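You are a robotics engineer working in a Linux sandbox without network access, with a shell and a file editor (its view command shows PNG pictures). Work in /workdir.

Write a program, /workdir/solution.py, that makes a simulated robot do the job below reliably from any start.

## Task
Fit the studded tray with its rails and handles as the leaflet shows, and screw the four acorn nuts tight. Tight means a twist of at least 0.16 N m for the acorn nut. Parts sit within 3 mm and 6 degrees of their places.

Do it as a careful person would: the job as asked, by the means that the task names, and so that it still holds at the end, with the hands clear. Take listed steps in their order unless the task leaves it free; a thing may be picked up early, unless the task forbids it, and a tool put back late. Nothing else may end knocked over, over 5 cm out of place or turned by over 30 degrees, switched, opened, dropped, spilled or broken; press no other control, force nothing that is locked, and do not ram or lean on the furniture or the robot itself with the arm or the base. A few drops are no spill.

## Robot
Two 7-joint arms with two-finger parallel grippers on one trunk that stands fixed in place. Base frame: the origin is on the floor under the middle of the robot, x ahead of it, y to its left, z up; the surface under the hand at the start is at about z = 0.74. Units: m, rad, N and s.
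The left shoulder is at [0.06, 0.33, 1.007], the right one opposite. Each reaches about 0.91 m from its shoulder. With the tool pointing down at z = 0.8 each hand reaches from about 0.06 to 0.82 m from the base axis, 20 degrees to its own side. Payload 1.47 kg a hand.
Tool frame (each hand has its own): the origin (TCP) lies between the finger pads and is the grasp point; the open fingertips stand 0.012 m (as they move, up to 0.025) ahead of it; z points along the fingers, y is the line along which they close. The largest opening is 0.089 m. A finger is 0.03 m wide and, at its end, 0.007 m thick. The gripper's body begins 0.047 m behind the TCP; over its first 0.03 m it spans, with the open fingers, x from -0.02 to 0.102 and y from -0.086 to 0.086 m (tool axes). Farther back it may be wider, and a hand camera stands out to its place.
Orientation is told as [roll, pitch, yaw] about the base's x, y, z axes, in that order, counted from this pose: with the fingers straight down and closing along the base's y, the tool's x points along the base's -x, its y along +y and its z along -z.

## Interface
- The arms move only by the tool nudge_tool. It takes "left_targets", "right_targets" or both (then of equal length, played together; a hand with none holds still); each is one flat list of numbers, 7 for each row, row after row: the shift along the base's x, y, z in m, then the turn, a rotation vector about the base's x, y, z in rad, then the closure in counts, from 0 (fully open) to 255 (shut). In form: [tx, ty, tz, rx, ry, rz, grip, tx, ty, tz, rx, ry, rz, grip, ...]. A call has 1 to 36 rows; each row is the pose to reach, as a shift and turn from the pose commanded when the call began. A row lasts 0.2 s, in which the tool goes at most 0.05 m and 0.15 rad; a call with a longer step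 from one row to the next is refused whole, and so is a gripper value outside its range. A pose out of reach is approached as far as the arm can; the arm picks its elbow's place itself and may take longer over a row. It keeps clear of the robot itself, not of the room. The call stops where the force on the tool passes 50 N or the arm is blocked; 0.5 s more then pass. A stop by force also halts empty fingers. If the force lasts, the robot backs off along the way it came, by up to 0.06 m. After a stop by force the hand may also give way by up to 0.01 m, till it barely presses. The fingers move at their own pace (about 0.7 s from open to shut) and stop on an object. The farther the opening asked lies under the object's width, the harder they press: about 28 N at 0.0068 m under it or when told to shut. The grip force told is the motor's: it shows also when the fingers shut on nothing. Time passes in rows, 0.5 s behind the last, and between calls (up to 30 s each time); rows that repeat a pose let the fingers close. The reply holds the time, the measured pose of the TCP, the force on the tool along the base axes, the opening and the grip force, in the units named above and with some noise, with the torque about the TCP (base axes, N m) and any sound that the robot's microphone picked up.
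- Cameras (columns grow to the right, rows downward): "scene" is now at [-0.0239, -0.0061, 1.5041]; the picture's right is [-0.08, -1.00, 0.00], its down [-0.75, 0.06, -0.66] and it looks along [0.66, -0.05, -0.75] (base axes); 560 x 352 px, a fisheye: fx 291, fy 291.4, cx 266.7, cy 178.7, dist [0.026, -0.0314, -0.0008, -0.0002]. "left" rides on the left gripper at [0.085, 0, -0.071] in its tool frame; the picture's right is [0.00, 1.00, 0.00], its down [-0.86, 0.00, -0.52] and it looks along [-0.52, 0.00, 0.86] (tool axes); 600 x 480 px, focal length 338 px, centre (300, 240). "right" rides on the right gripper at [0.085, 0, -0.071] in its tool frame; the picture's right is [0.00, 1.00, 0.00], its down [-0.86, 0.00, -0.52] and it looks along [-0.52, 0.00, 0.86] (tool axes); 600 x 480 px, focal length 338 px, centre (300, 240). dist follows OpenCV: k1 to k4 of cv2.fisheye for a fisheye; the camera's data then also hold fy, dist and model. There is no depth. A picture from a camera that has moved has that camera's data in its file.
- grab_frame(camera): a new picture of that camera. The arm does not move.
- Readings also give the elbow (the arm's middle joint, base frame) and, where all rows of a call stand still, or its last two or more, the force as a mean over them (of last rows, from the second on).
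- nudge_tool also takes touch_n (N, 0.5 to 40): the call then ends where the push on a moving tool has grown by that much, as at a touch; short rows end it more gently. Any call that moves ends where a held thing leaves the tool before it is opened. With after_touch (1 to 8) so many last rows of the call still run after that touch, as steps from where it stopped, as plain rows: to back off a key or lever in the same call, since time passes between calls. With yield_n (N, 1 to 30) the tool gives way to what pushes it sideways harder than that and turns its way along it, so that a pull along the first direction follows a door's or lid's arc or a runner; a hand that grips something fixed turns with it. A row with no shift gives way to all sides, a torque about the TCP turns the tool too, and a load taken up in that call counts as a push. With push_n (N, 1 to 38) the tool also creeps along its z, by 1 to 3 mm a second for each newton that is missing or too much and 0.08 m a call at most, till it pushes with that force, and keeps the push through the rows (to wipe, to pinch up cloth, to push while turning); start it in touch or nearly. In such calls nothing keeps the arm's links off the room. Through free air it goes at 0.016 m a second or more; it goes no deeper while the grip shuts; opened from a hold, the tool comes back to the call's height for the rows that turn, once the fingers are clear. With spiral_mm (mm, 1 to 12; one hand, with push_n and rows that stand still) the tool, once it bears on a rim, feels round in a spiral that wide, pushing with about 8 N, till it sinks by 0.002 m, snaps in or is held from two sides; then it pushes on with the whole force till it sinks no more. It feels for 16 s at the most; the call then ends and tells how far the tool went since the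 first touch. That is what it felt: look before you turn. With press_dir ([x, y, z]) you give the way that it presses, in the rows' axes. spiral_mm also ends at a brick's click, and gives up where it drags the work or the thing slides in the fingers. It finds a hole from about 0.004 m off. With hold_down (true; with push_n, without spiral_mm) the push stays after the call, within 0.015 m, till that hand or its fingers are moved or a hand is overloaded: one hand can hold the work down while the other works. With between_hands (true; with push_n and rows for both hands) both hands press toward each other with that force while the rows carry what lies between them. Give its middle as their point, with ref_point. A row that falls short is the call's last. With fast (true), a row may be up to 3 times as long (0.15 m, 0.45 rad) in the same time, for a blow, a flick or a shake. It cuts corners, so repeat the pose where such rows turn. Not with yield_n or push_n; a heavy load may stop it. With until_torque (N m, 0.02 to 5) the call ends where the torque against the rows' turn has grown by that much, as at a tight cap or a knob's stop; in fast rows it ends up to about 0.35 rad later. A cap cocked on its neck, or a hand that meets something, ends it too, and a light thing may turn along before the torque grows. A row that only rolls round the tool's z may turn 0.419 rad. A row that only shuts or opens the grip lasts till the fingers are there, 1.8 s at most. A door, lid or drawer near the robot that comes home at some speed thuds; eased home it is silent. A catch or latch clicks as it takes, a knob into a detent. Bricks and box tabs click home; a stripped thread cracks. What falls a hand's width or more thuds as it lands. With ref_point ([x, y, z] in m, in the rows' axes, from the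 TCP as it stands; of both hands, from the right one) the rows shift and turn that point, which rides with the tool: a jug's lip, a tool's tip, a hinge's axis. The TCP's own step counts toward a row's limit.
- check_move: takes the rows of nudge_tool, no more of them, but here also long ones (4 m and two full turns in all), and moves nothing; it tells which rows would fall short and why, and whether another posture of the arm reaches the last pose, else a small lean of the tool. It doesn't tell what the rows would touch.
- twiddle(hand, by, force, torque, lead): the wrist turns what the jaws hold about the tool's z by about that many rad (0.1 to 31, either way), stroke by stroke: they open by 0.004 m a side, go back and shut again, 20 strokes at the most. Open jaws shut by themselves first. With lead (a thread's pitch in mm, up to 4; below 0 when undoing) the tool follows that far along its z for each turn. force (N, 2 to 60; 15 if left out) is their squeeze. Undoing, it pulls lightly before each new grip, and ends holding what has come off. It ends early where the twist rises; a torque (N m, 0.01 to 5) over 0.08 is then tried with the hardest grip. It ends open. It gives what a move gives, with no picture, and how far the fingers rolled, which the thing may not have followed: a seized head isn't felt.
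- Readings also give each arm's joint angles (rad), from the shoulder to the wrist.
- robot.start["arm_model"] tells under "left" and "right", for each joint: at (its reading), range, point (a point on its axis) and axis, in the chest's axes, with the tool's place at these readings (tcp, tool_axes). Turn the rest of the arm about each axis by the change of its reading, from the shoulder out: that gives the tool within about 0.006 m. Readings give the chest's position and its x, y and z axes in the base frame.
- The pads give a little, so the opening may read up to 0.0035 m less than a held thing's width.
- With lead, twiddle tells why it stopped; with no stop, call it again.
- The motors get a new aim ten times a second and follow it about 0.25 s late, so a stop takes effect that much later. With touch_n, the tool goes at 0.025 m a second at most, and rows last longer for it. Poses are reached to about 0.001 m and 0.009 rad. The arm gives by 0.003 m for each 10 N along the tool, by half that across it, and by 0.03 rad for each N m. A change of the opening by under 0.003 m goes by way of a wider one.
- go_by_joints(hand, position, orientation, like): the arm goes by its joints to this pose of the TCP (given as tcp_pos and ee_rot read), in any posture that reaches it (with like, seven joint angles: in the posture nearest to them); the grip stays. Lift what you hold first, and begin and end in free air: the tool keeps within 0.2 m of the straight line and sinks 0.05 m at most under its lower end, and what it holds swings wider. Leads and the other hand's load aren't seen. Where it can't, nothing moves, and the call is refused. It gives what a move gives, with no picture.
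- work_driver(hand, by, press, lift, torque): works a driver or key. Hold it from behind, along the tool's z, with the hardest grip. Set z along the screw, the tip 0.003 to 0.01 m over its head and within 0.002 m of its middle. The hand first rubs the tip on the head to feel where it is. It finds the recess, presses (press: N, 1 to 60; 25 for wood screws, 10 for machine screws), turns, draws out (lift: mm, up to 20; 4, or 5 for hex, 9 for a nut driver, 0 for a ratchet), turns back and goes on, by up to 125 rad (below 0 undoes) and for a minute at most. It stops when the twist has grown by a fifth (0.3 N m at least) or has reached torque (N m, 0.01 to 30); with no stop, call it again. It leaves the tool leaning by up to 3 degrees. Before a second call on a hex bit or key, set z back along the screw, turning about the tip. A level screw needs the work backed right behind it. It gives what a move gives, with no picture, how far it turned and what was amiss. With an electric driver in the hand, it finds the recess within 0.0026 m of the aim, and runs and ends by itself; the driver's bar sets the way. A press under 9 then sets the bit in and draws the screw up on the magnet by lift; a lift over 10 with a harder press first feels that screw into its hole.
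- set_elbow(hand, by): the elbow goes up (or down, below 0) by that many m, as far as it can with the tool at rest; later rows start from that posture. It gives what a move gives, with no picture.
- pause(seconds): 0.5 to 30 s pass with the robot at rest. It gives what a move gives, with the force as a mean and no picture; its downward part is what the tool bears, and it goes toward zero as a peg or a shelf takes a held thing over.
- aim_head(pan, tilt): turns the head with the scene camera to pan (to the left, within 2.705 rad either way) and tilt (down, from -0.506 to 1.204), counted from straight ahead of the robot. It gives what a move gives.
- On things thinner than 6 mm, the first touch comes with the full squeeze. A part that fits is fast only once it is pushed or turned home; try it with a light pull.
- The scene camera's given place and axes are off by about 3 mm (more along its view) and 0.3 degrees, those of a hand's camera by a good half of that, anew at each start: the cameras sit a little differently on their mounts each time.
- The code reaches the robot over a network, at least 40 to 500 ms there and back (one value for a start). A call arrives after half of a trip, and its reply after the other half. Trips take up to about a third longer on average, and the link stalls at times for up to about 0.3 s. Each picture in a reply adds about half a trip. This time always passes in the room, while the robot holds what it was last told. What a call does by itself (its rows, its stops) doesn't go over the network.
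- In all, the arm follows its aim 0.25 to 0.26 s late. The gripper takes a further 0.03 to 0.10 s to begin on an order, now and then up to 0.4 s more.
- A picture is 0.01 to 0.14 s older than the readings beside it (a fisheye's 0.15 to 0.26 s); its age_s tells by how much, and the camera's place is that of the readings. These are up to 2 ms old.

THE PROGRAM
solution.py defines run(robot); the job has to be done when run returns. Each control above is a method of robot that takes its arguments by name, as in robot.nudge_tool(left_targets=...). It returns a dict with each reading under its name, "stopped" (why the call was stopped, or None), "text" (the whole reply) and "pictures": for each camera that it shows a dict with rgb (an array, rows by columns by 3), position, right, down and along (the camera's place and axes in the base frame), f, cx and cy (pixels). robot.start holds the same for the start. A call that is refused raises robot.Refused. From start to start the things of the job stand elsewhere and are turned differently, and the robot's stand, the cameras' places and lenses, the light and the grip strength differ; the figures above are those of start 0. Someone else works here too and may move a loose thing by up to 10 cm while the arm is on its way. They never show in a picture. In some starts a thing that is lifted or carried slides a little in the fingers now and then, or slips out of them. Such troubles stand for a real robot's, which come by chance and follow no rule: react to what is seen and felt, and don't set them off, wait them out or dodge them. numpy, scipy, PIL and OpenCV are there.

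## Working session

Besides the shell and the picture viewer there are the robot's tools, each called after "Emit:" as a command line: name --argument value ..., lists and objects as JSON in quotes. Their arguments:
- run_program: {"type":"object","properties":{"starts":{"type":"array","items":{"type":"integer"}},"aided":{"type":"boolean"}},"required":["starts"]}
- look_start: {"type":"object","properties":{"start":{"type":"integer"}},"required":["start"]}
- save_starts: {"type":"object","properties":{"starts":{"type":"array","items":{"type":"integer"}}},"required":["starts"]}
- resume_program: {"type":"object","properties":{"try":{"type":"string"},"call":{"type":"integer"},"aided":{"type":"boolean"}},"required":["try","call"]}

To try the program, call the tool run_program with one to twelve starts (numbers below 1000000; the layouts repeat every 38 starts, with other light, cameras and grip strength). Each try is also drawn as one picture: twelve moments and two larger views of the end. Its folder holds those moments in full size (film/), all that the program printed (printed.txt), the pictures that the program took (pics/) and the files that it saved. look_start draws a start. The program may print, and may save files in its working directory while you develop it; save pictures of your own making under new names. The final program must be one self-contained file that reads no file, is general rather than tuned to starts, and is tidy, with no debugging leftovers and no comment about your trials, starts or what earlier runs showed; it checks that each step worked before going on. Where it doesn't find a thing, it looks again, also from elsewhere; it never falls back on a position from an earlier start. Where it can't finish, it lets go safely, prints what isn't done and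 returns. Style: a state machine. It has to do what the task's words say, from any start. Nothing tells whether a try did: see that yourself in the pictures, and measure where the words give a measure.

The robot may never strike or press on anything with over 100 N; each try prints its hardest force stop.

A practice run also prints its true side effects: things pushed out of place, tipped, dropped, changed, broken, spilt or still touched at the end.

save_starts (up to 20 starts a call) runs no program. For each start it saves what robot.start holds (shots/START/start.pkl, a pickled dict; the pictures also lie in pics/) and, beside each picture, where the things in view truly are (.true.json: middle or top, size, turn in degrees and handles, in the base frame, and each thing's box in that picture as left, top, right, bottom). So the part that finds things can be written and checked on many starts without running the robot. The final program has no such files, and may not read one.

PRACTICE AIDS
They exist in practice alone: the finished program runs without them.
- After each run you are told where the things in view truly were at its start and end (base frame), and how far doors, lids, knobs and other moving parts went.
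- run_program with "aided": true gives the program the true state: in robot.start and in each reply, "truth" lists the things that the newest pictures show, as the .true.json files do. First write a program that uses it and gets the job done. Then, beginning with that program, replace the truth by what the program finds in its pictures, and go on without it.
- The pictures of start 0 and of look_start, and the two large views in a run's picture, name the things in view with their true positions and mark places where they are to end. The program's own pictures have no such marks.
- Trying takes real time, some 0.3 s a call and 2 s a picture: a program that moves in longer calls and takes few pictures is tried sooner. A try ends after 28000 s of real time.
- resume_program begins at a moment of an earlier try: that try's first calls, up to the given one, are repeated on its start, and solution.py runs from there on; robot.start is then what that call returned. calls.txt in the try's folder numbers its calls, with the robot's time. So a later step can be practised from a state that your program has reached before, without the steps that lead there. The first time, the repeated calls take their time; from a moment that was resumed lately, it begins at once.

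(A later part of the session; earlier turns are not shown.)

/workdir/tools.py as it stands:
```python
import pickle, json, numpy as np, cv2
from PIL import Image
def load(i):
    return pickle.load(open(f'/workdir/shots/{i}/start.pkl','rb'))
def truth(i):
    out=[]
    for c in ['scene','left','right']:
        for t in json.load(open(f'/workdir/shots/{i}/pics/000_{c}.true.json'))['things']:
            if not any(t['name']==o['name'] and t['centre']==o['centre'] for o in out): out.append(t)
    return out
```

View /workdir/tmp/m0.png

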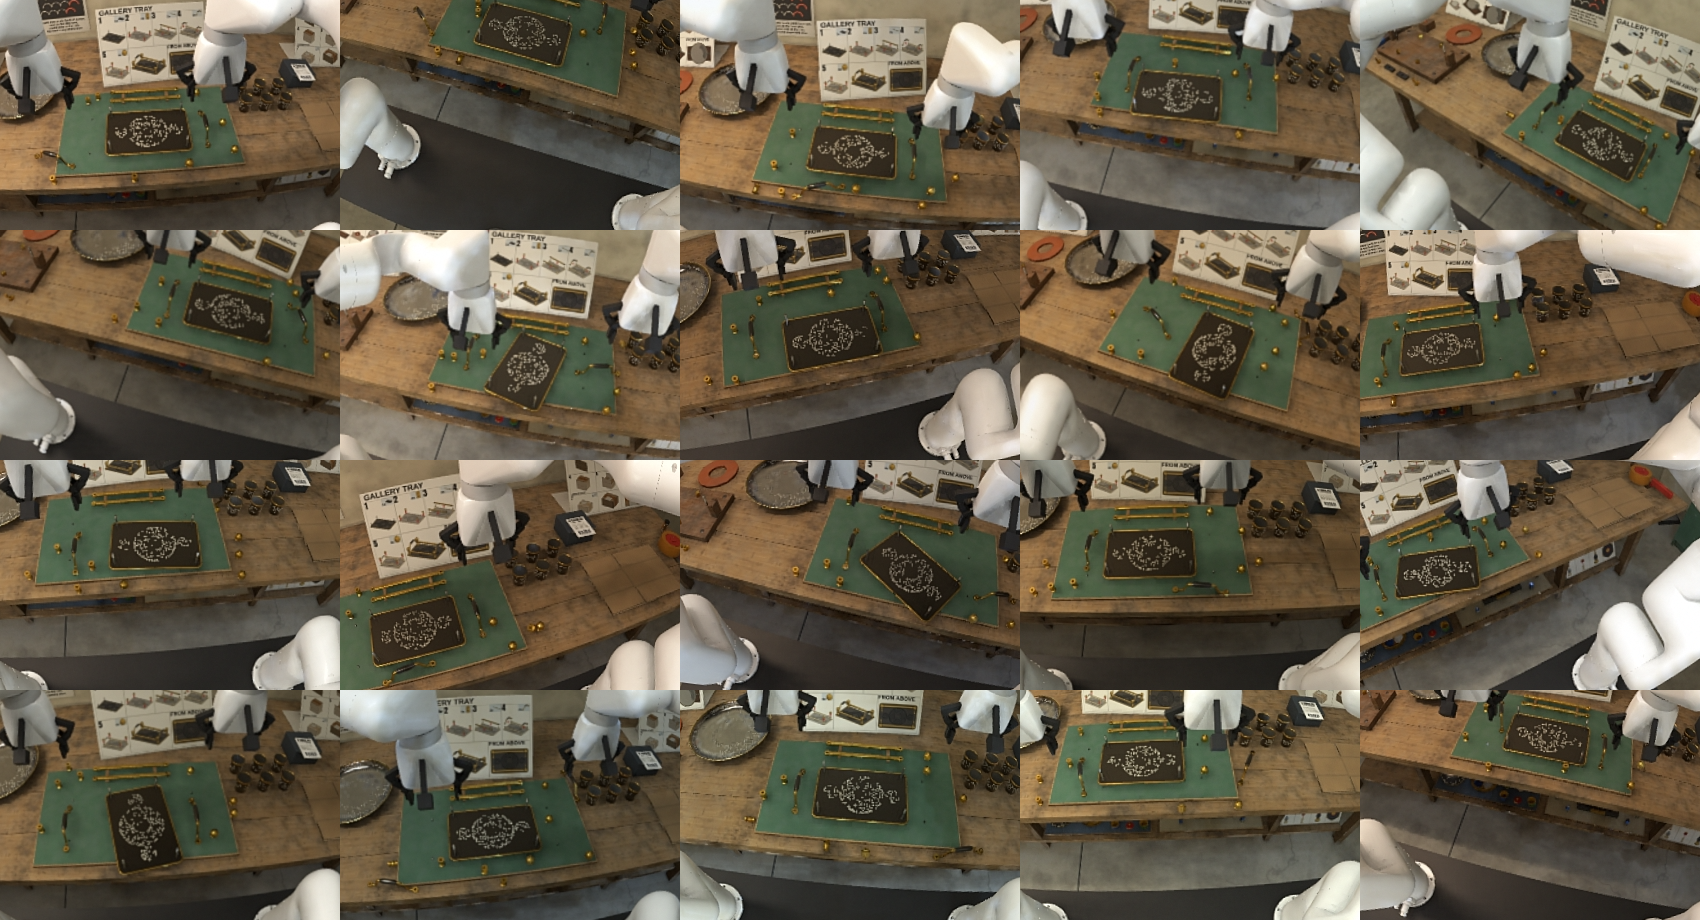

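```bash
cd /workdir; cat > base0.py <<'EOF'
import numpy as np, time, pickle
from scipy.spatial.transform import Rotation as Rot
R0=np.diag([-1.,1,-1])
def rot(yaw=0,pitch=0,roll=0):
    return Rot.from_euler('z',yaw).as_matrix()@Rot.from_euler('y',pitch).as_matrix()@Rot.from_euler('x',roll).as_matrix()@R0
class B:
    def __init__(s,robot):
        s.r=robot; s.last=robot.start; s.grip={'left':0,'right':0}; s.n=0
    def pose(s,h):
        return np.array(s.last[h+'_tcp_pos']), Rot.from_euler('xyz',s.last[h+'_ee_rot']).as_matrix()@R0
    def call(s,name,**k):
        t=time.time()
        r=getattr(s.r,name)(**k)
        if 'left_tcp_pos' in r: s.last=r
        print('#',name,'%.1fs'%(time.time()-t),'clock',r.get('clock'),'stopped',r.get('stopped'),'pics',list(r.get('pictures',{})))
        return r
    def move(s,h,p,R=None,grip=None,step=0.04,hold=0,**k):
        p0,Ra=s.pose(h)
        if R is None: R=Ra
        if grip is not None: s.grip[h]=grip
        d=np.array(p)-p0; w=Rot.from_matrix(R@Ra.T).as_rotvec()
        n=int(max(1,np.ceil(np.linalg.norm(d)/step),np.ceil(np.linalg.norm(w)/0.13)))
        rows=[]
        for i in list(range(1,n+1))+[n]*hold: rows+=[*(d*i/n),*(w*i/n),s.grip[h]]
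        return s.call('nudge_tool',**{h+'_targets':[float(x) for x in rows]},**k)
    def shot(s,h,tag):
        r=s.call('grab_frame',camera=h)
        pickle.dump({'pic':r['pictures'][h],'read':{k:v for k,v in r.items() if k!='pictures'},'last':{k:v for k,v in s.last.items() if k!='pictures'}},open(f'{tag}.pkl','wb'))
        return r
EOF
cat base0.py > solution.py; cat >> solution.py <<'EOF'
def run(robot):
    b=B(robot)
    print([m for m in dir(robot) if not m.startswith('_')])
    print(robot.start.get('truth'))
    r=b.move('left',[0.35,0.42,1.0],rot(0))
    print(r['text']); print(r.keys())
    r=b.move('right',[0.62,-0.02,0.98],rot(0,-0.7))
    print(r['text'])
    r=b.shot('right','leaflet'); print(r['text']); print(r.keys())
    b.move('right',[0.70,-0.02,0.92],rot(0,-0.8)); b.shot('right','leaflet2')
    b.move('right',[0.484,-0.291,0.90],rot(0))
    b.move('right',[0.484,-0.291,0.80],rot(0)); b.shot('right','nut')
    b.move('right',[0.47,-0.291,0.80],rot(0,-0.7)); b.shot('right','nut_side')
    b.move('right',[0.47,-0.291,0.90],rot(0))
    b.move('right',[0.585,-0.21,0.90],rot(1.57))
    b.move('right',[0.585,-0.21,0.84],rot(1.57,-0.5)); b.shot('right','handle_side')
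    b.move('right',[0.585,-0.21,0.90],rot(0))
    b.move('right',[0.513,-0.14,0.86],rot(0)); b.shot('right','stud')
    b.move('right',[0.50,-0.14,0.85],rot(0,-0.6)); b.shot('right','stud_side')
    b.move('right',[0.60,-0.14,0.90],rot(0))
    b.move('right',[0.733,-0.14,0.84],rot(0,-0.2)); b.shot('right','rail')
    b.move('right',[0.45,-0.3,1.0],rot(0))
    b.move('left',[0.42,0.28,0.79],rot(0)); b.shot('left','bal')
    b.move('left',[0.41,0.28,0.78],rot(0,-0.9)); b.shot('left','bal_side')
    b.move('left',[0.41,0.28,0.95],rot(0))
    for g in (100,150,180,200,230,255):
        r=b.move('left',[0.41,0.28,0.95],rot(0),grip=g,hold=4); print(g,r['left_gripper_width'],r['left_grip_force']); b.shot('left','g%d'%g)
    r=b.call('check_move',left_targets=[0.6,0,0,0,0,0,0]); print(r)
    r=b.call('go_by_joints',hand='left',position=[0.4,0.3,0.95],orientation=[0,0,1.0]); print(r['text'])
    r=b.call('pause',seconds=0.5); print(r['text'])
EOF
```

```text
(no output)
```

Emit:
run_program --starts '[0]' --aided true

```text
start 0: the program ran to its end; ended at 52 s after 43 calls; force stops 0; side effects: none; picture: runs/003_start0/film.png
truly, at the start (base frame, m): studded tray middle [0.585, -0.02, 0.784], turned -90.0 degrees; brass baluster middle [0.415, 0.029, 0.754], turned 59.0 degrees; brass baluster middle [0.74, 0.19, 0.766], turned 104.0 degrees; brass baluster middle [0.759, 0.154, 0.766], turned -145.0 degrees; brass baluster middle [0.42, 0.28, 0.754], turned 98.0 degrees; side rail middle [0.733, -0.02, 0.764], turned -90.0 degrees; arched handle middle [0.493, 0.29, 0.772], turned 68.0 degrees; side rail middle [0.777, -0.02, 0.764], turned -90.0 degrees; arched handle middle [0.585, -0.21, 0.777], turned 0.0 degrees; acorn nut middle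 [0.448, -0.138, 0.767], turned 87.0 degrees; acorn nut middle [0.752, -0.213, 0.767], turned -120.0 degrees; acorn nut middle [0.484, -0.291, 0.767], turned -94.0 degrees; acorn nut middle [0.598, -0.277, 0.767], turned -61.0 degrees; green work board middle [0.615, -0.02, 0.75], turned -90.0 degrees; tumbler middle [0.675, -0.382, 0.769], turned -90.0 degrees
truly, at the end (base frame, m): studded tray middle [0.585, -0.02, 0.784], turned -90.0 degrees; brass baluster middle [0.415, 0.029, 0.754], turned 59.0 degrees; brass baluster middle [0.759, 0.154, 0.766], turned -145.0 degrees; brass baluster middle [0.42, 0.28, 0.754], turned 98.0 degrees; side rail middle [0.733, -0.02, 0.764], turned -90.0 degrees; arched handle middle [0.493, 0.29, 0.772], turned 68.0 degrees; side rail middle [0.777, -0.02, 0.764], turned -90.0 degrees; arched handle middle [0.585, -0.21, 0.777], turned 0.0 degrees; acorn nut middle [0.448, -0.138, 0.767], turned 87.0 degrees; acorn nut middle [0.752, -0.213, 0.767], turned -120.0 degrees; acorn nut middle [0.484, -0.291, 0.767], turned -94.0 degrees; acorn nut middle [0.598, -0.277, 0.767], turned -61.0 degrees; tumbler middle [0.675, -0.382, 0.769], turned -90.0 degrees; tumbler middle [0.675, -0.463, 0.769], turned -90.0 degrees; tumbler middle [0.756, -0.382, 0.769], turned -90.0 degrees; tumbler middle [0.675, -0.544, 0.769], turned -90.0 degrees
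5, 0.03], 'yaw': -94.0, 'tilt': 0, 'foot_top_z': [0.752, 0.782]}, {'name': 'acorn nut', 'centre': [0.598, -0.277, 0.767], 'size': [0.025, 0.025, 0.03], 'yaw': -61.0, 'tilt': 0, 'foot_top_z': [0.752, 0.782]}, {'name': 'tumbler', 'centre': [0.675, -0.382, 0.769], 'size': [0.049, 0.047, 0.058], 'yaw': -90.0, 'tilt': 0, 'foot_top_z': [0.74, 0.798]}, {'name': 'tumbler', 'centre': [0.675, -0.463, 0.769], 'size': [0.049, 0.047, 0.058], 'yaw': -90.0, 'tilt': 0, 'foot_top_z': [0.74, 0.798]}, {'name': 'tumbler', 'centre': [0.756, -0.382, 0.769], 'size': [0.049, 0.047, 0.058], 'yaw': -90.0, 'tilt': 0, 'foot_top_z': [0.74, 0.798]}, {'name': 'tumbler', 'centre': [0.675, -0.544, 0.769], 'size': [0.049, 0.047, 0.058], 'yaw': -90.0, 'tilt': 0, 'foot_top_z': [0.74, 0.798]}], 'pictures': {}}
# go_by_joints 1.0s clock 51.2 stopped None pics []
clock: 51.2
left_tcp_pos: [0.3999, 0.3002, 0.9498]
left_ee_rot: [0.002, -0.002, 1.0]
left_contact_force: [-0.1, 0.1, -0.3]
left_wrist_torque: [0.0, 0.0, 0.0]
left_gripper_width: 0.0001
left_grip_force: 22.4
left_joint angles: [1.251, 0.915, -1.808, 2.084, -2.253, -1.431, 0.136]
left_elbow: [0.1765, 0.1328, 1.196]
right_tcp_pos: [0.4524, -0.3004, 0.9976]
right_ee_rot: [0.007, -0.004, -0.007]
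right_contact_force: [0.7, 0.3, -0.2]
right_wrist_torque: [-0.01, 0.03, -0.01]
right_gripper_width: 0.0889
right_grip_force: 0.1
right_joint angles: [-1.119, 1.592, 2.243, 2.103, -1.208, 2.142, -2.049]
right_elbow: [0.2254, -0.574, 1.034]
chest position: [0.0, 0.0001, 1.0069]
chest axes: [[1.0, 0.0, 0.0], [0.0, 1.0, 0.0], [0.0, 0.0, 1.0]]
head pan, tilt: [-0.077, 0.846]
# pause 0.7s clock 52.2 stopped None pics []
clock: 52.2
left_tcp_pos: [0.3998, 0.2999, 0.9498]
left_ee_rot: [0.002, -0.002, 0.996]
left_contact_force: [-0.5, 0.9, 0.2]
left_mean force: [-0.02, -0.09, -0.21]
left_wrist_torque: [0.01, -0.02, -0.01]
left_gripper_width: 0.0001
left_grip_force: 23.2
left_joint angles: [1.251, 0.913, -1.806, 2.084, -2.253, -1.431, 0.133]
left_elbow: [0.1765, 0.1328, 1.196]
right_tcp_pos: [0.4524, -0.3004, 0.9976]
right_ee_rot: [0.007, -0.004, -0.007]
right_contact_force: [0.1, -0.1, -0.5]
right_mean force: [-0.12, -0.04, 0.02]
right_wrist_torque: [0.0, -0.03, -0.02]
right_gripper_width: 0.0889
right_grip_force: 0.0
right_joint angles: [-1.119, 1.592, 2.243, 2.103, -1.208, 2.142, -2.049]
right_elbow: [0.2254, -0.574, 1.034]
chest position: [0.0, 0.0001, 1.0069]
chest axes: [[1.0, 0.0, 0.0], [0.0, 1.0, 0.0], [0.0, 0.0, 1.0]]
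head pan, tilt: [-0.077, 0.846]
```

```bash
cd /workdir; ls runs/003_start0 runs/003_start0/pics | head -80; cut -c1-260 runs/003_start0/printed.txt | grep -v -E '^(left|right|chest|head)' | head -90; head -5 runs/003_start0/calls.txt | cut -c1-300
```

```text
runs/003_start0:
bal.pkl
bal_side.pkl
calls.txt
film
film.png
g100.pkl
g150.pkl
g180.pkl
g200.pkl
g230.pkl
g255.pkl
handle_side.pkl
leaflet.pkl
leaflet2.pkl
nut.pkl
nut_side.pkl
pics
printed.txt
rail.pkl
solution.py
stud.pkl
stud_side.pkl

runs/003_start0/pics:
000_left.json
000_left.png
000_right.json
000_right.png
000_scene.json
000_scene.png
003_right.json
003_right.png
006_right.json
006_right.png
009_right.json
009_right.png
012_right.json
012_right.png
017_right.json
017_right.png
020_right.json
020_right.png
023_right.json
023_right.png
026_right.json
026_right.png
030_left.json
030_left.png
033_left.json
033_left.png
036_left.json
036_left.png
039_left.json
039_left.png
041_left.json
041_left.png
043_left.json
043_left.png
046_left.json
046_left.png
048_left.json
048_left.png
['Refused', 'start']
[{'name': 'studded tray', 'centre': [0.585, -0.02, 0.784], 'size': [0.274, 0.178, 0.064], 'yaw': -90.0, 'tilt': 0, 'foot_top_z': [0.752, 0.816]}, {'name': 'brass baluster', 'centre': [0.415, 0.029, 0.754], 'size': [0.018, 0.018, 0.028], 'yaw': 59.0, 'tilt': 0,
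# nudge_tool 1.3s clock 2.8 stopped None pics []
clock: 2.8
dict_keys(['stopped', 'text', 'clock', 'left_tcp_pos', 'left_ee_rot', 'left_contact_force', 'left_wrist_torque', 'left_gripper_width', 'left_grip_force', 'left_joint angles', 'left_elbow', 'right_tcp_pos', 'right_ee_rot', 'right_contact_force', 'right_wrist_to
# nudge_tool 1.0s clock 4.9 stopped None pics []
clock: 4.9
# grab_frame 1.0s clock None stopped None pics ['right']
taken
dict_keys(['stopped', 'text', 'taken', 'truth', 'pictures'])
# nudge_tool 0.6s clock 6.5 stopped None pics []
# grab_frame 0.9s clock None stopped None pics ['right']
# nudge_tool 1.3s clock 9.0 stopped None pics []
# nudge_tool 0.7s clock 10.3 stopped None pics []
# grab_frame 0.8s clock None stopped None pics ['right']
# nudge_tool 1.5s clock 13.8 stopped None pics []
# grab_frame 1.1s clock None stopped None pics ['right']
# nudge_tool 1.1s clock 16.2 stopped None pics []
# nudge_tool 1.3s clock 18.6 stopped None pics []
# nudge_tool 0.4s clock 19.4 stopped None pics []
# grab_frame 1.1s clock None stopped None pics ['right']
# nudge_tool 1.1s clock 21.7 stopped None pics []
# nudge_tool 0.7s clock 22.9 stopped None pics []
# grab_frame 0.8s clock None stopped None pics ['right']
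# nudge_tool 1.0s clock 24.6 stopped None pics []
# grab_frame 1.1s clock None stopped None pics ['right']
# nudge_tool 0.7s clock 26.3 stopped None pics []
# nudge_tool 0.7s clock 27.7 stopped None pics []
# grab_frame 0.8s clock None stopped None pics ['right']
# nudge_tool 1.4s clock 30.5 stopped None pics []
# nudge_tool 1.3s clock 32.5 stopped None pics []
# grab_frame 1.1s clock None stopped None pics ['left']
# nudge_tool 1.7s clock 35.8 stopped None pics []
# grab_frame 1.2s clock None stopped None pics ['left']
# nudge_tool 1.3s clock 38.3 stopped None pics []
# nudge_tool 0.8s clock 39.9 stopped None pics []
100 0.0539 0.2
# grab_frame 0.8s clock None stopped None pics ['left']
# nudge_tool 0.8s clock 41.6 stopped None pics []
150 0.0365 0.1
# grab_frame 1.1s clock None stopped None pics ['left']
# nudge_tool 0.8s clock 43.3 stopped None pics []
180 0.026 0.0
# grab_frame 0.8s clock None stopped None pics ['left']
# nudge_tool 1.0s clock 45.8 stopped None pics []
200 0.0188 0.1
# grab_frame 0.8s clock None stopped None pics ['left']
# nudge_tool 0.8s clock 47.6 stopped None pics []
230 0.0078 0.1
# grab_frame 1.1s clock None stopped None pics ['left']
# nudge_tool 1.3s clock 49.3 stopped None pics []
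255 0.0001 22.7
# grab_frame 0.9s clock None stopped None pics ['left']
# check_move 0.4s clock None stopped None pics []
{'stopped': None, 'text': 'left hand would fall short: row 1 (row 1: joint 6 at its end (1 is at the shoulder); short by 0.406 m and 0.0 rad; no clear posture reaches the last pose from here)', 'left hand would fall short': 'row 1 (row 1: joint 6 at its end (1
# go_by_joints 1.0s clock 51.2 stopped None pics []
clock: 51.2
# pause 0.7s clock 52.2 stopped None pics []
clock: 52.2
1 2.8 s nudge_tool
2 4.9 s nudge_tool
3 5.0 s grab_frame
4 6.5 s nudge_tool
5 6.5 s grab_frame
```

```bash
cd /workdir; cat >> tools.py <<'EOF'
def pk(p): return pickle.load(open(p,'rb'))
def sheet(ims,out,cols=3,scale=1):
    h=max(i.shape[0] for i in ims); w=max(i.shape[1] for i in ims)
    rows=-(-len(ims)//cols)
    S=np.zeros((rows*h,cols*w,3),np.uint8)
    for k,i in enumerate(ims):
        if i.ndim==2: i=np.dstack([i]*3)
        S[k//cols*h:k//cols*h+i.shape[0],k%cols*w:k%cols*w+i.shape[1]]=i
    if scale!=1: S=cv2.resize(S,None,fx=scale,fy=scale,interpolation=cv2.INTER_CUBIC if scale>1 else cv2.INTER_AREA)
    Image.fromarray(S).save(out)
EOF
python -c "
from tools import *
d='runs/003_start0/'
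g=lambda n: pk(d+n+'.pkl')['pic']['rgb'][::-1,::-1]
sheet([g('leaflet'),g('leaflet2')],'tmp/a.png',2,1.5)
sheet([g(n) for n in ['nut','nut_side','handle_side','stud','stud_side','rail','bal','bal_side','g200']],'tmp/b.png',3)
"
```

```text
(no output)
```

View /workdir/tmp/a.png

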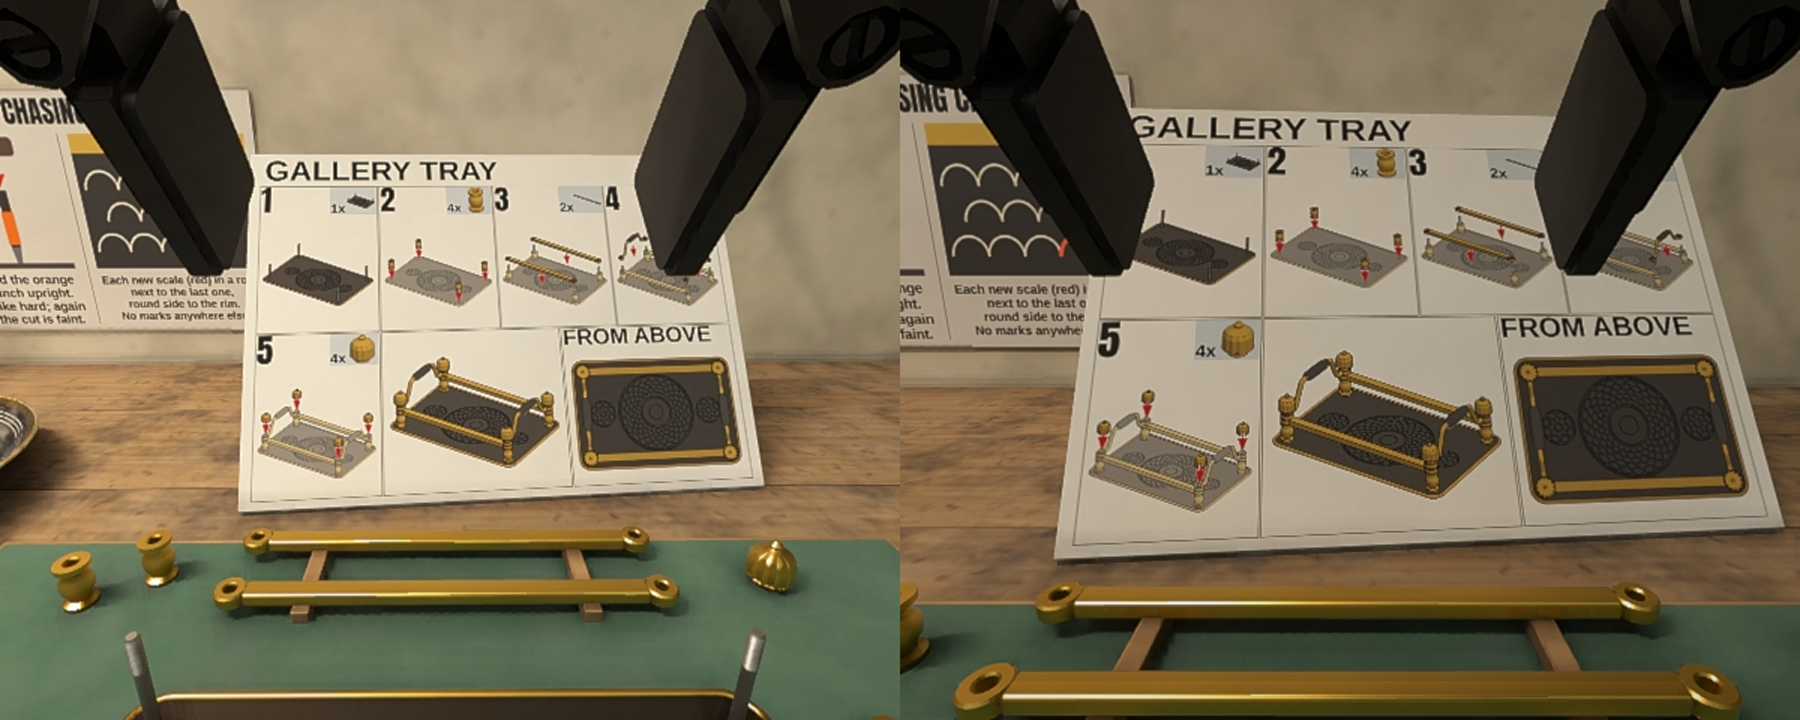

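View /workdir/tmp/b.png

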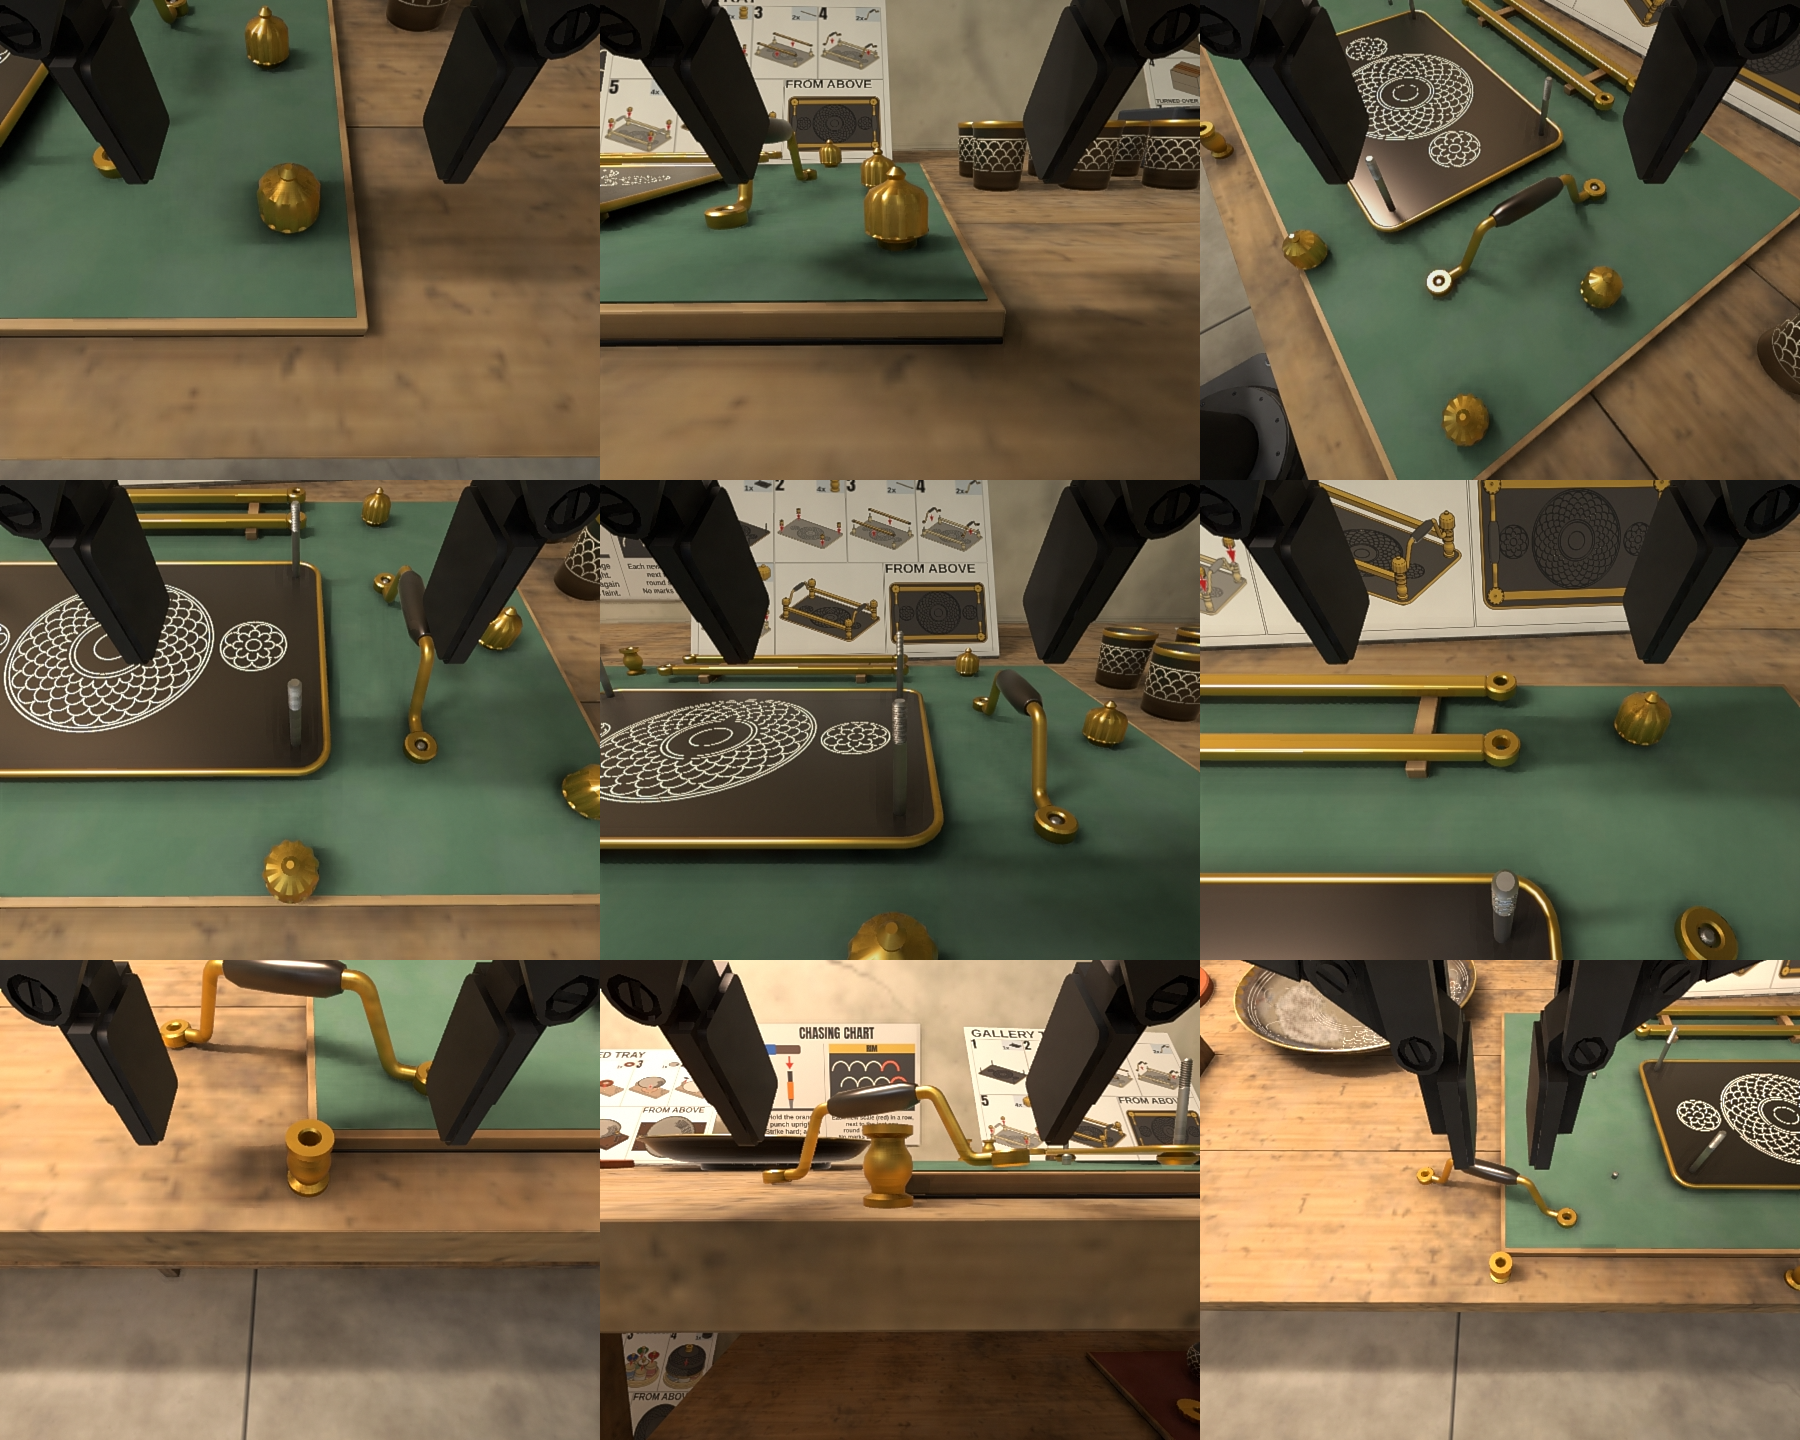

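```bash
cd /workdir; cat >> tools.py <<'EOF'
def proj(pic,P):
    d=np.asarray(P,float)-pic['position']
    z=d@pic['along']
    return np.stack([pic['cx']+pic['f']*(d@pic['right'])/z, pic['cy']+pic['f']*(d@pic['down'])/z],-1)
def crop(pic,P,half=60,sc=5,flip=True,marks=()):
    u,v=proj(pic,P)
    M=np.array([[sc,0,(half-u)*sc],[0,sc,(half-v)*sc]],float)
    im=cv2.warpAffine(pic['rgb'],M,(2*half*sc,2*half*sc),flags=cv2.INTER_CUBIC)
    for m in marks:
        q=proj(pic,m); cv2.circle(im,(int((q[0]-u+half)*sc),int((q[1]-v+half)*sc)),2,(255,0,255),-1)
    return np.ascontiguousarray(im[::-1,::-1]) if flip else im
EOF
python -c "
from tools import *
d='runs/003_start0/'
g=lambda n: pk(d+n+'.pkl')['pic']
b=np.array([0.42,0.28,0.74]); n=np.array([0.484,-0.291,0.752]); s=np.array([0.513,-0.14,0.752]); Z=np.array([0,0,1.])
sheet([crop(g('bal_side'),b+Z*.014,50,6,marks=[b,b+Z*.028]),crop(g('bal'),b+Z*.014,50,6,marks=[b,b+Z*.028]),crop(g('nut_side'),n+Z*.015,50,6,marks=[n,n+Z*.03]),
crop(g('stud_side'),s+Z*.035,75,4,marks=[s,s+Z*.064]),crop(g('rail'),[0.733,-0.14,0.768],50,6,marks=[[0.733,-0.14,0.768]]),crop(g('stud_side'),[0.513,-0.21,0.76],50,6,marks=[[0.513,-0.21,0.752]])],'tmp/a.png',3)
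for k in ['bal_side','bal','nut_side','stud_side']: print(k,{a:b for a,b in g(k).items() if a!='rgb'})
for k in ['bal_side','bal','nut_side','nut','stud_side']: 
    l=pk(d+k+'.pkl')['last']; print(k,l['left_tcp_pos'],l['left_ee_rot'],l['right_tcp_pos'],l['right_ee_rot'])
"
```

```text
bal_side {'position': array([0.2997, 0.2766, 0.7574]), 'right': array([0.0042, 1.    , 0.0017]), 'down': array([ 0.1232, -0.0023,  0.9924]), 'along': array([ 0.9924, -0.0039, -0.1232]), 'f': 337.5, 'cx': 300.0, 'cy': 240.0, 'age_s': 0.045}
bal {'position': array([0.3362, 0.2833, 0.8622]), 'right': array([-1.3e-03,  1.0e+00,  6.0e-04]), 'down': array([8.569e-01, 7.000e-04, 5.154e-01]), 'along': array([ 0.5154,  0.0012, -0.8569]), 'f': 337.5, 'cx': 300.0, 'cy': 240.0, 'age_s': 0.046}
nut_side {'position': array([ 0.3571, -0.2903,  0.7964]), 'right': array([-0.0023,  1.    ,  0.006 ]), 'down': array([ 0.3207, -0.0049,  0.9472]), 'along': array([ 0.9472,  0.0041, -0.3206]), 'f': 337.5, 'cx': 300.0, 'cy': 240.0, 'age_s': 0.04}
stud_side {'position': array([ 0.3938, -0.1378,  0.863 ]), 'right': array([-2.e-03,  1.e+00, -8.e-04]), 'down': array([0.4181, 0.0016, 0.9083]), 'along': array([ 0.9083,  0.0016, -0.4181]), 'f': 337.5, 'cx': 300.0, 'cy': 240.0, 'age_s': 0.028}
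bal_side [0.4082, 0.2752, 0.7794] [0.004, -0.902, -0.007] [0.4523, -0.3003, 0.9976] [0.007, -0.003, -0.007]
bal [0.4213, 0.2834, 0.7902] [0.002, 0.005, 0.002] [0.4524, -0.3001, 0.9976] [0.005, -0.003, -0.007]
nut_side [0.3506, 0.4205, 1.0012] [0.0, 0.0, 0.0] [0.4667, -0.2911, 0.7972] [0.01, -0.7, -0.004]
nut [0.3507, 0.4204, 1.001] [0.0, 0.0, 0.0] [0.484, -0.2935, 0.8019] [-0.005, -0.002, -0.002]
stud_side [0.3506, 0.4203, 1.0012] [0.0, 0.0, 0.0] [0.5029, -0.1386, 0.8519] [0.0, -0.595, 0.002]
```

View /workdir/tmp/a.png

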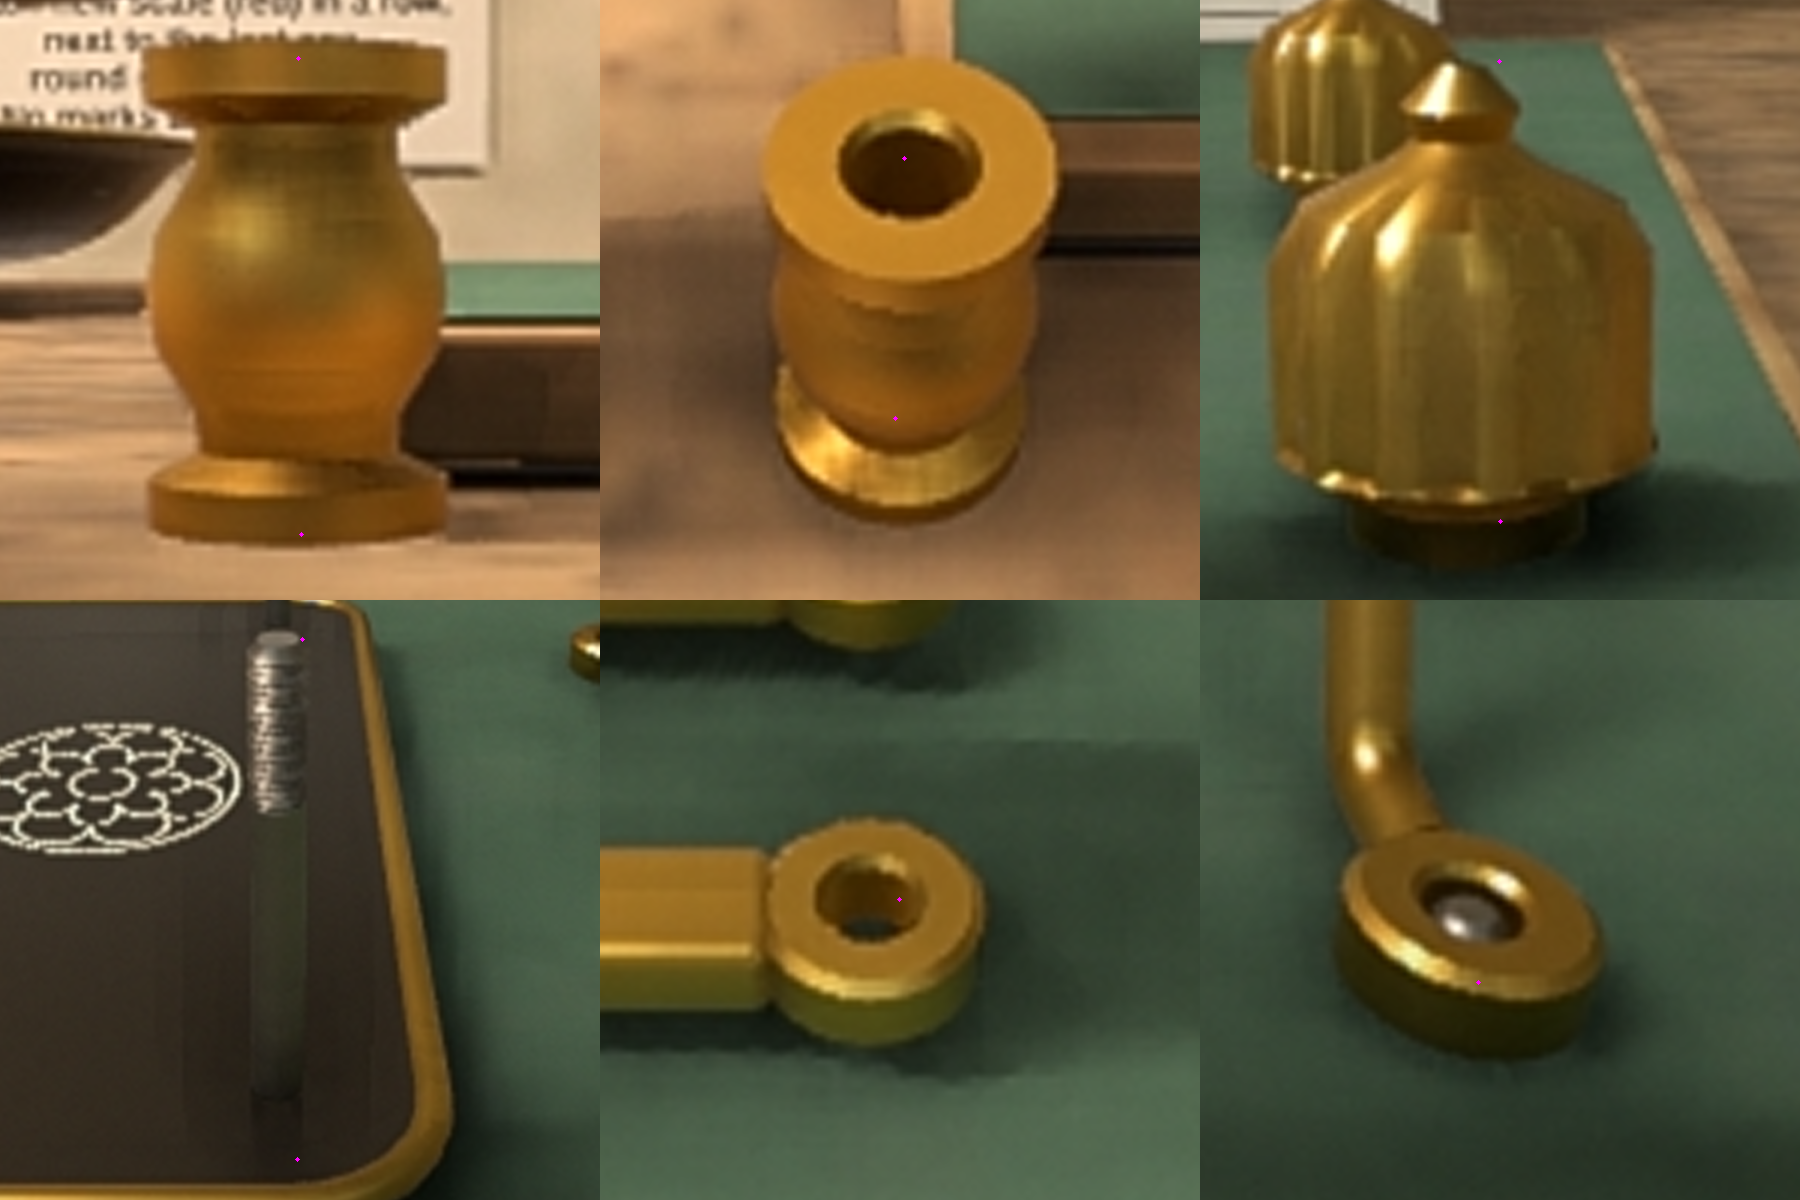

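```bash
cd /workdir; python -c "
from tools import *
from scipy.spatial.transform import Rotation as Rot
R0=np.diag([-1.,1,-1])
for i in range(0,38,5):
    s=load(i)
    for h in ['left','right']:
        p=s['pictures'][h]; R=Rot.from_euler('xyz',s[h+'_ee_rot']).as_matrix()@R0
        print(i,h,np.round(R.T@(p['position']-s[h+'_tcp_pos']),4),np.round(R.T@p['along'],4),np.round(R.T@p['right'],4),p['f'],p['cx'],p['cy'],s[h+'_joint angles'])
"
cat > base0.py <<'EOF'
import numpy as np, time, pickle
from scipy.spatial.transform import Rotation as Rot
R0=np.diag([-1.,1,-1])
np.set_printoptions(precision=4,suppress=True)
def rot(yaw=0,pitch=0,roll=0):
    return Rot.from_euler('z',yaw).as_matrix()@Rot.from_euler('y',pitch).as_matrix()@Rot.from_euler('x',roll).as_matrix()@R0
def cnt(w): return float(np.clip(255*(1-w/0.089),0,255))
class B:
    def __init__(s,robot):
        s.r=robot; s.last=robot.start; s.grip={h:cnt(robot.start[h+'_gripper_width']) for h in ('left','right')}; s.n=0; s.h='left'
    def pose(s,h):
        return np.array(s.last[h+'_tcp_pos']), Rot.from_euler('xyz',s.last[h+'_ee_rot']).as_matrix()@R0
    def call(s,name,**k):
        r=getattr(s.r,name)(**k); s.n+=1
        if 'left_tcp_pos' in r:
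            s.last=r; h=s.h
            ex={a:b for a,b in r.items() if not a.startswith(('left_','right_','chest','head')) and a not in('text','clock','truth','pictures','stopped')}
            print(s.n,name[:5],r['clock'],h[0],r[h+'_tcp_pos'],r[h+'_ee_rot'],'F',r[h+'_contact_force'],'T',r[h+'_wrist_torque'],'w',r[h+'_gripper_width'],r[h+'_grip_force'],r['stopped'] or '',ex or '')
        return r
    def move(s,h,p,R=None,grip=None,step=0.045,hold=0,**k):
        s.h=h
        p0,Ra=s.pose(h)
        if R is None: R=Ra
        if grip is not None: s.grip[h]=grip
        d=np.array(p)-p0; w=Rot.from_matrix(R@Ra.T).as_rotvec()
        n=int(max(1,np.ceil(np.linalg.norm(d)/step),np.ceil(np.linalg.norm(w)/0.14)))
        rows=[]
        for i in list(range(1,n+1))+[n]*hold: rows+=[*(d*i/n),*(w*i/n),s.grip[h]]
        return s.call('nudge_tool',**{h+'_targets':[float(x) for x in rows]},**k)
    def exact(s,h,p,R,**k):
        s.move(h,p,R,hold=2,**k); return s.move(h,p,R,hold=1)
    def rel(s,h,d,step=0.045,hold=0,grip=None,**k):
        s.h=h
        if grip is not None: s.grip[h]=grip
        d=np.array(d,float); n=int(max(1,np.ceil(np.linalg.norm(d)/step))); rows=[]
        for i in list(range(1,n+1))+[n]*hold: rows+=[*(d*i/n),0,0,0,s.grip[h]]
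        return s.call('nudge_tool',**{h+'_targets':[float(x) for x in rows]},**k)
    def shot(s,h,tag):
        r=s.call('grab_frame',camera=h)
        pickle.dump({'pic':r['pictures'][h],'truth':r.get('truth'),'last':{k:v for k,v in s.last.items() if k!='pictures'}},open(f'{tag}.pkl','wb'))
        return r
EOF
cat base0.py > solution.py; cat >> solution.py <<'EOF'
def run(robot):
    b=B(robot); L='left'; R='right'
    b.move(R,[0.35,-0.42,1.0],rot(0))
    for w in (0.0,0.018,0.04):
        b.exact(L,[0.55,0.16,0.795],rot(0),grip=cnt(w)); print('touch board',w)
        b.rel(L,[0,0,-0.04],step=0.002,touch_n=2); b.call('pause',seconds=0.5)
        b.rel(L,[0,0,0.03],hold=1)
    b.move(L,[0.55,0.16,0.88],rot(0),grip=255)
    b.move(L,[0.55,0.03,0.88],rot(0))
    b.exact(L,[0.55,0.03,0.80],rot(0)); print('touch tray')
    b.rel(L,[0,0,-0.04],step=0.002,touch_n=2); b.call('pause',seconds=0.5)
    b.rel(L,[0,0,0.1],hold=1)
    for k,(src,dst,pitch,off) in enumerate([([0.42,0.28,0.74],[0.513,0.10],0,0),([0.415,0.029,0.74],[0.513,-0.14],0,0.0015),([0.74,0.19,0.752],[0.657,0.10],-0.0,0.003)]):
        print('baluster',k)
        Q=rot(0,pitch)
        b.move(L,[src[0],src[1],0.88],Q,grip=cnt(0.03))
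        b.exact(L,[src[0],src[1],src[2]+0.07],Q)
        b.move(L,[src[0],src[1],src[2]+0.034],Q,step=0.02,hold=1)
        b.rel(L,[0,0,0],grip=cnt(0.008),hold=2); b.shot(L,f'grip{k}')
        b.move(L,[src[0],src[1],0.88],Q)
        b.move(L,[dst[0],dst[1],0.88],Q)
        b.exact(L,[dst[0]+off,dst[1],0.856],Q); b.shot(L,f'over{k}')
        r=b.rel(L,[0,0,-0.068],step=0.004,touch_n=4); b.call('pause',seconds=0.5)
        if b.pose(L)[0][2]>0.82:
            b.rel(L,[0,0,0],hold=3,push_n=5,spiral_mm=4)
            b.rel(L,[0,0,-0.06],step=0.004,touch_n=4)
        b.rel(L,[0,0,0],grip=cnt(0.03),hold=1)
        b.rel(L,[0,0,0.09]); b.shot(L,f'done{k}')
EOF
```

```text
0 left [ 0.085   0.0006 -0.0716] [-5.177e-01 -1.000e-04  8.557e-01] [1.1e-03 1.0e+00 8.0e-04] 337.5 300.0 240.0 [0.661, -0.339, -0.253, 2.037, -0.084, 1.435, -2.709]
0 right [ 0.0842  0.001  -0.0709] [-5.171e-01 -5.000e-04  8.559e-01] [6.e-04 1.e+00 1.e-03] 337.5 300.0 240.0 [1.484, -0.412, -0.871, 1.993, -0.316, 1.429, -2.44]
5 left [ 0.0852 -0.0006 -0.0718] [-5.174e-01  7.000e-04  8.557e-01] [-1.e-04  1.e+00 -9.e-04] 337.5 300.0 240.0 [0.473, -0.117, 0.031, 2.012, 0.003, 1.246, -2.639]
5 right [ 0.0863  0.0002 -0.0705] [-5.182e-01 -2.000e-04  8.553e-01] [-8.e-04  1.e+00 -3.e-04] 337.5 300.0 240.0 [1.309, -0.714, -0.768, 2.227, -0.475, 1.482, -2.417]
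10 left [ 0.0851  0.0006 -0.0716] [-5.164e-01 -1.000e-04  8.563e-01] [0. 1. 0.] 337.5 300.0 240.0 [1.012, -0.489, -0.363, 2.073, -0.168, 1.529, -2.445]
10 right [ 0.0839  0.001  -0.0709] [-5.163e-01 -1.000e-04  8.564e-01] [0. 1. 0.] 337.5 300.0 240.0 [1.473, -0.333, -0.89, 2.042, -0.265, 1.323, -2.463]
15 left [ 0.0844 -0.0006 -0.0717] [-5.166e-01  7.000e-04  8.562e-01] [ 4.e-04  1.e+00 -4.e-04] 337.5 300.0 240.0 [0.658, -0.37, -0.265, 2.108, -0.096, 1.393, -2.716]
15 right [ 0.085  -0.0014 -0.0707] [-5.174e-01  7.000e-04  8.557e-01] [ 3.e-04  1.e+00 -5.e-04] 337.5 300.0 240.0 [1.398, -0.56, -0.806, 2.087, -0.396, 1.471, -2.426]
20 left [ 0.0857  0.0001 -0.0717] [-0.5169  0.0015  0.856 ] [ 2.3e-03  1.0e+00 -4.0e-04] 337.5 300.0 240.0 [0.628, -0.449, -0.278, 2.155, -0.12, 1.421, -2.745]
20 right [ 0.085   0.0011 -0.0709] [-0.5172  0.0014  0.8559] [2.8e-03 1.0e+00 1.0e-04] 337.5 300.0 240.0 [1.447, -0.396, -0.89, 2.142, -0.319, 1.272, -2.449]
25 left [ 0.0852  0.0005 -0.0718] [-5.164e-01  2.000e-04  8.563e-01] [6.e-04 1.e+00 2.e-04] 337.5 300.0 240.0 [0.735, -0.241, -0.068, 2.014, -0.017, 1.368, -2.47]
25 right [ 0.0846  0.0011 -0.0712] [-5.168e-01 -3.000e-04  8.561e-01] [4.e-04 1.e+00 7.e-04] 337.5 300.0 240.0 [1.337, -0.656, -0.768, 2.155, -0.44, 1.499, -2.424]
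30 left [ 0.085  -0.0004 -0.0719] [-0.5165 -0.      0.8563] [-1.2e-03  1.0e+00 -7.0e-04] 337.5 300.0 240.0 [1.548, -0.517, -1.124, 2.08, -0.478, 1.33, -2.538]
30 right [ 0.0862 -0.0006 -0.0711] [-5.175e-01 -3.000e-04  8.557e-01] [-1.2e-03  1.0e+00 -3.0e-04] 337.5 300.0 240.0 [1.424, -0.478, -0.876, 2.183, -0.377, 1.299, -2.429]
35 left [ 0.0842  0.     -0.0718] [-5.169e-01 -5.000e-04  8.560e-01] [-1.5e-03  1.0e+00 -3.0e-04] 337.5 300.0 240.0 [0.67, -0.326, -0.271, 2.215, -0.091, 1.243, -2.7]
35 right [ 0.084  -0.0012 -0.0709] [-5.17e-01 -5.00e-04  8.56e-01] [-1.6e-03  1.0e+00 -4.0e-04] 337.5 300.0 240.0 [0.873, -0.326, -0.22, 1.983, -0.07, 1.478, -2.47]
```

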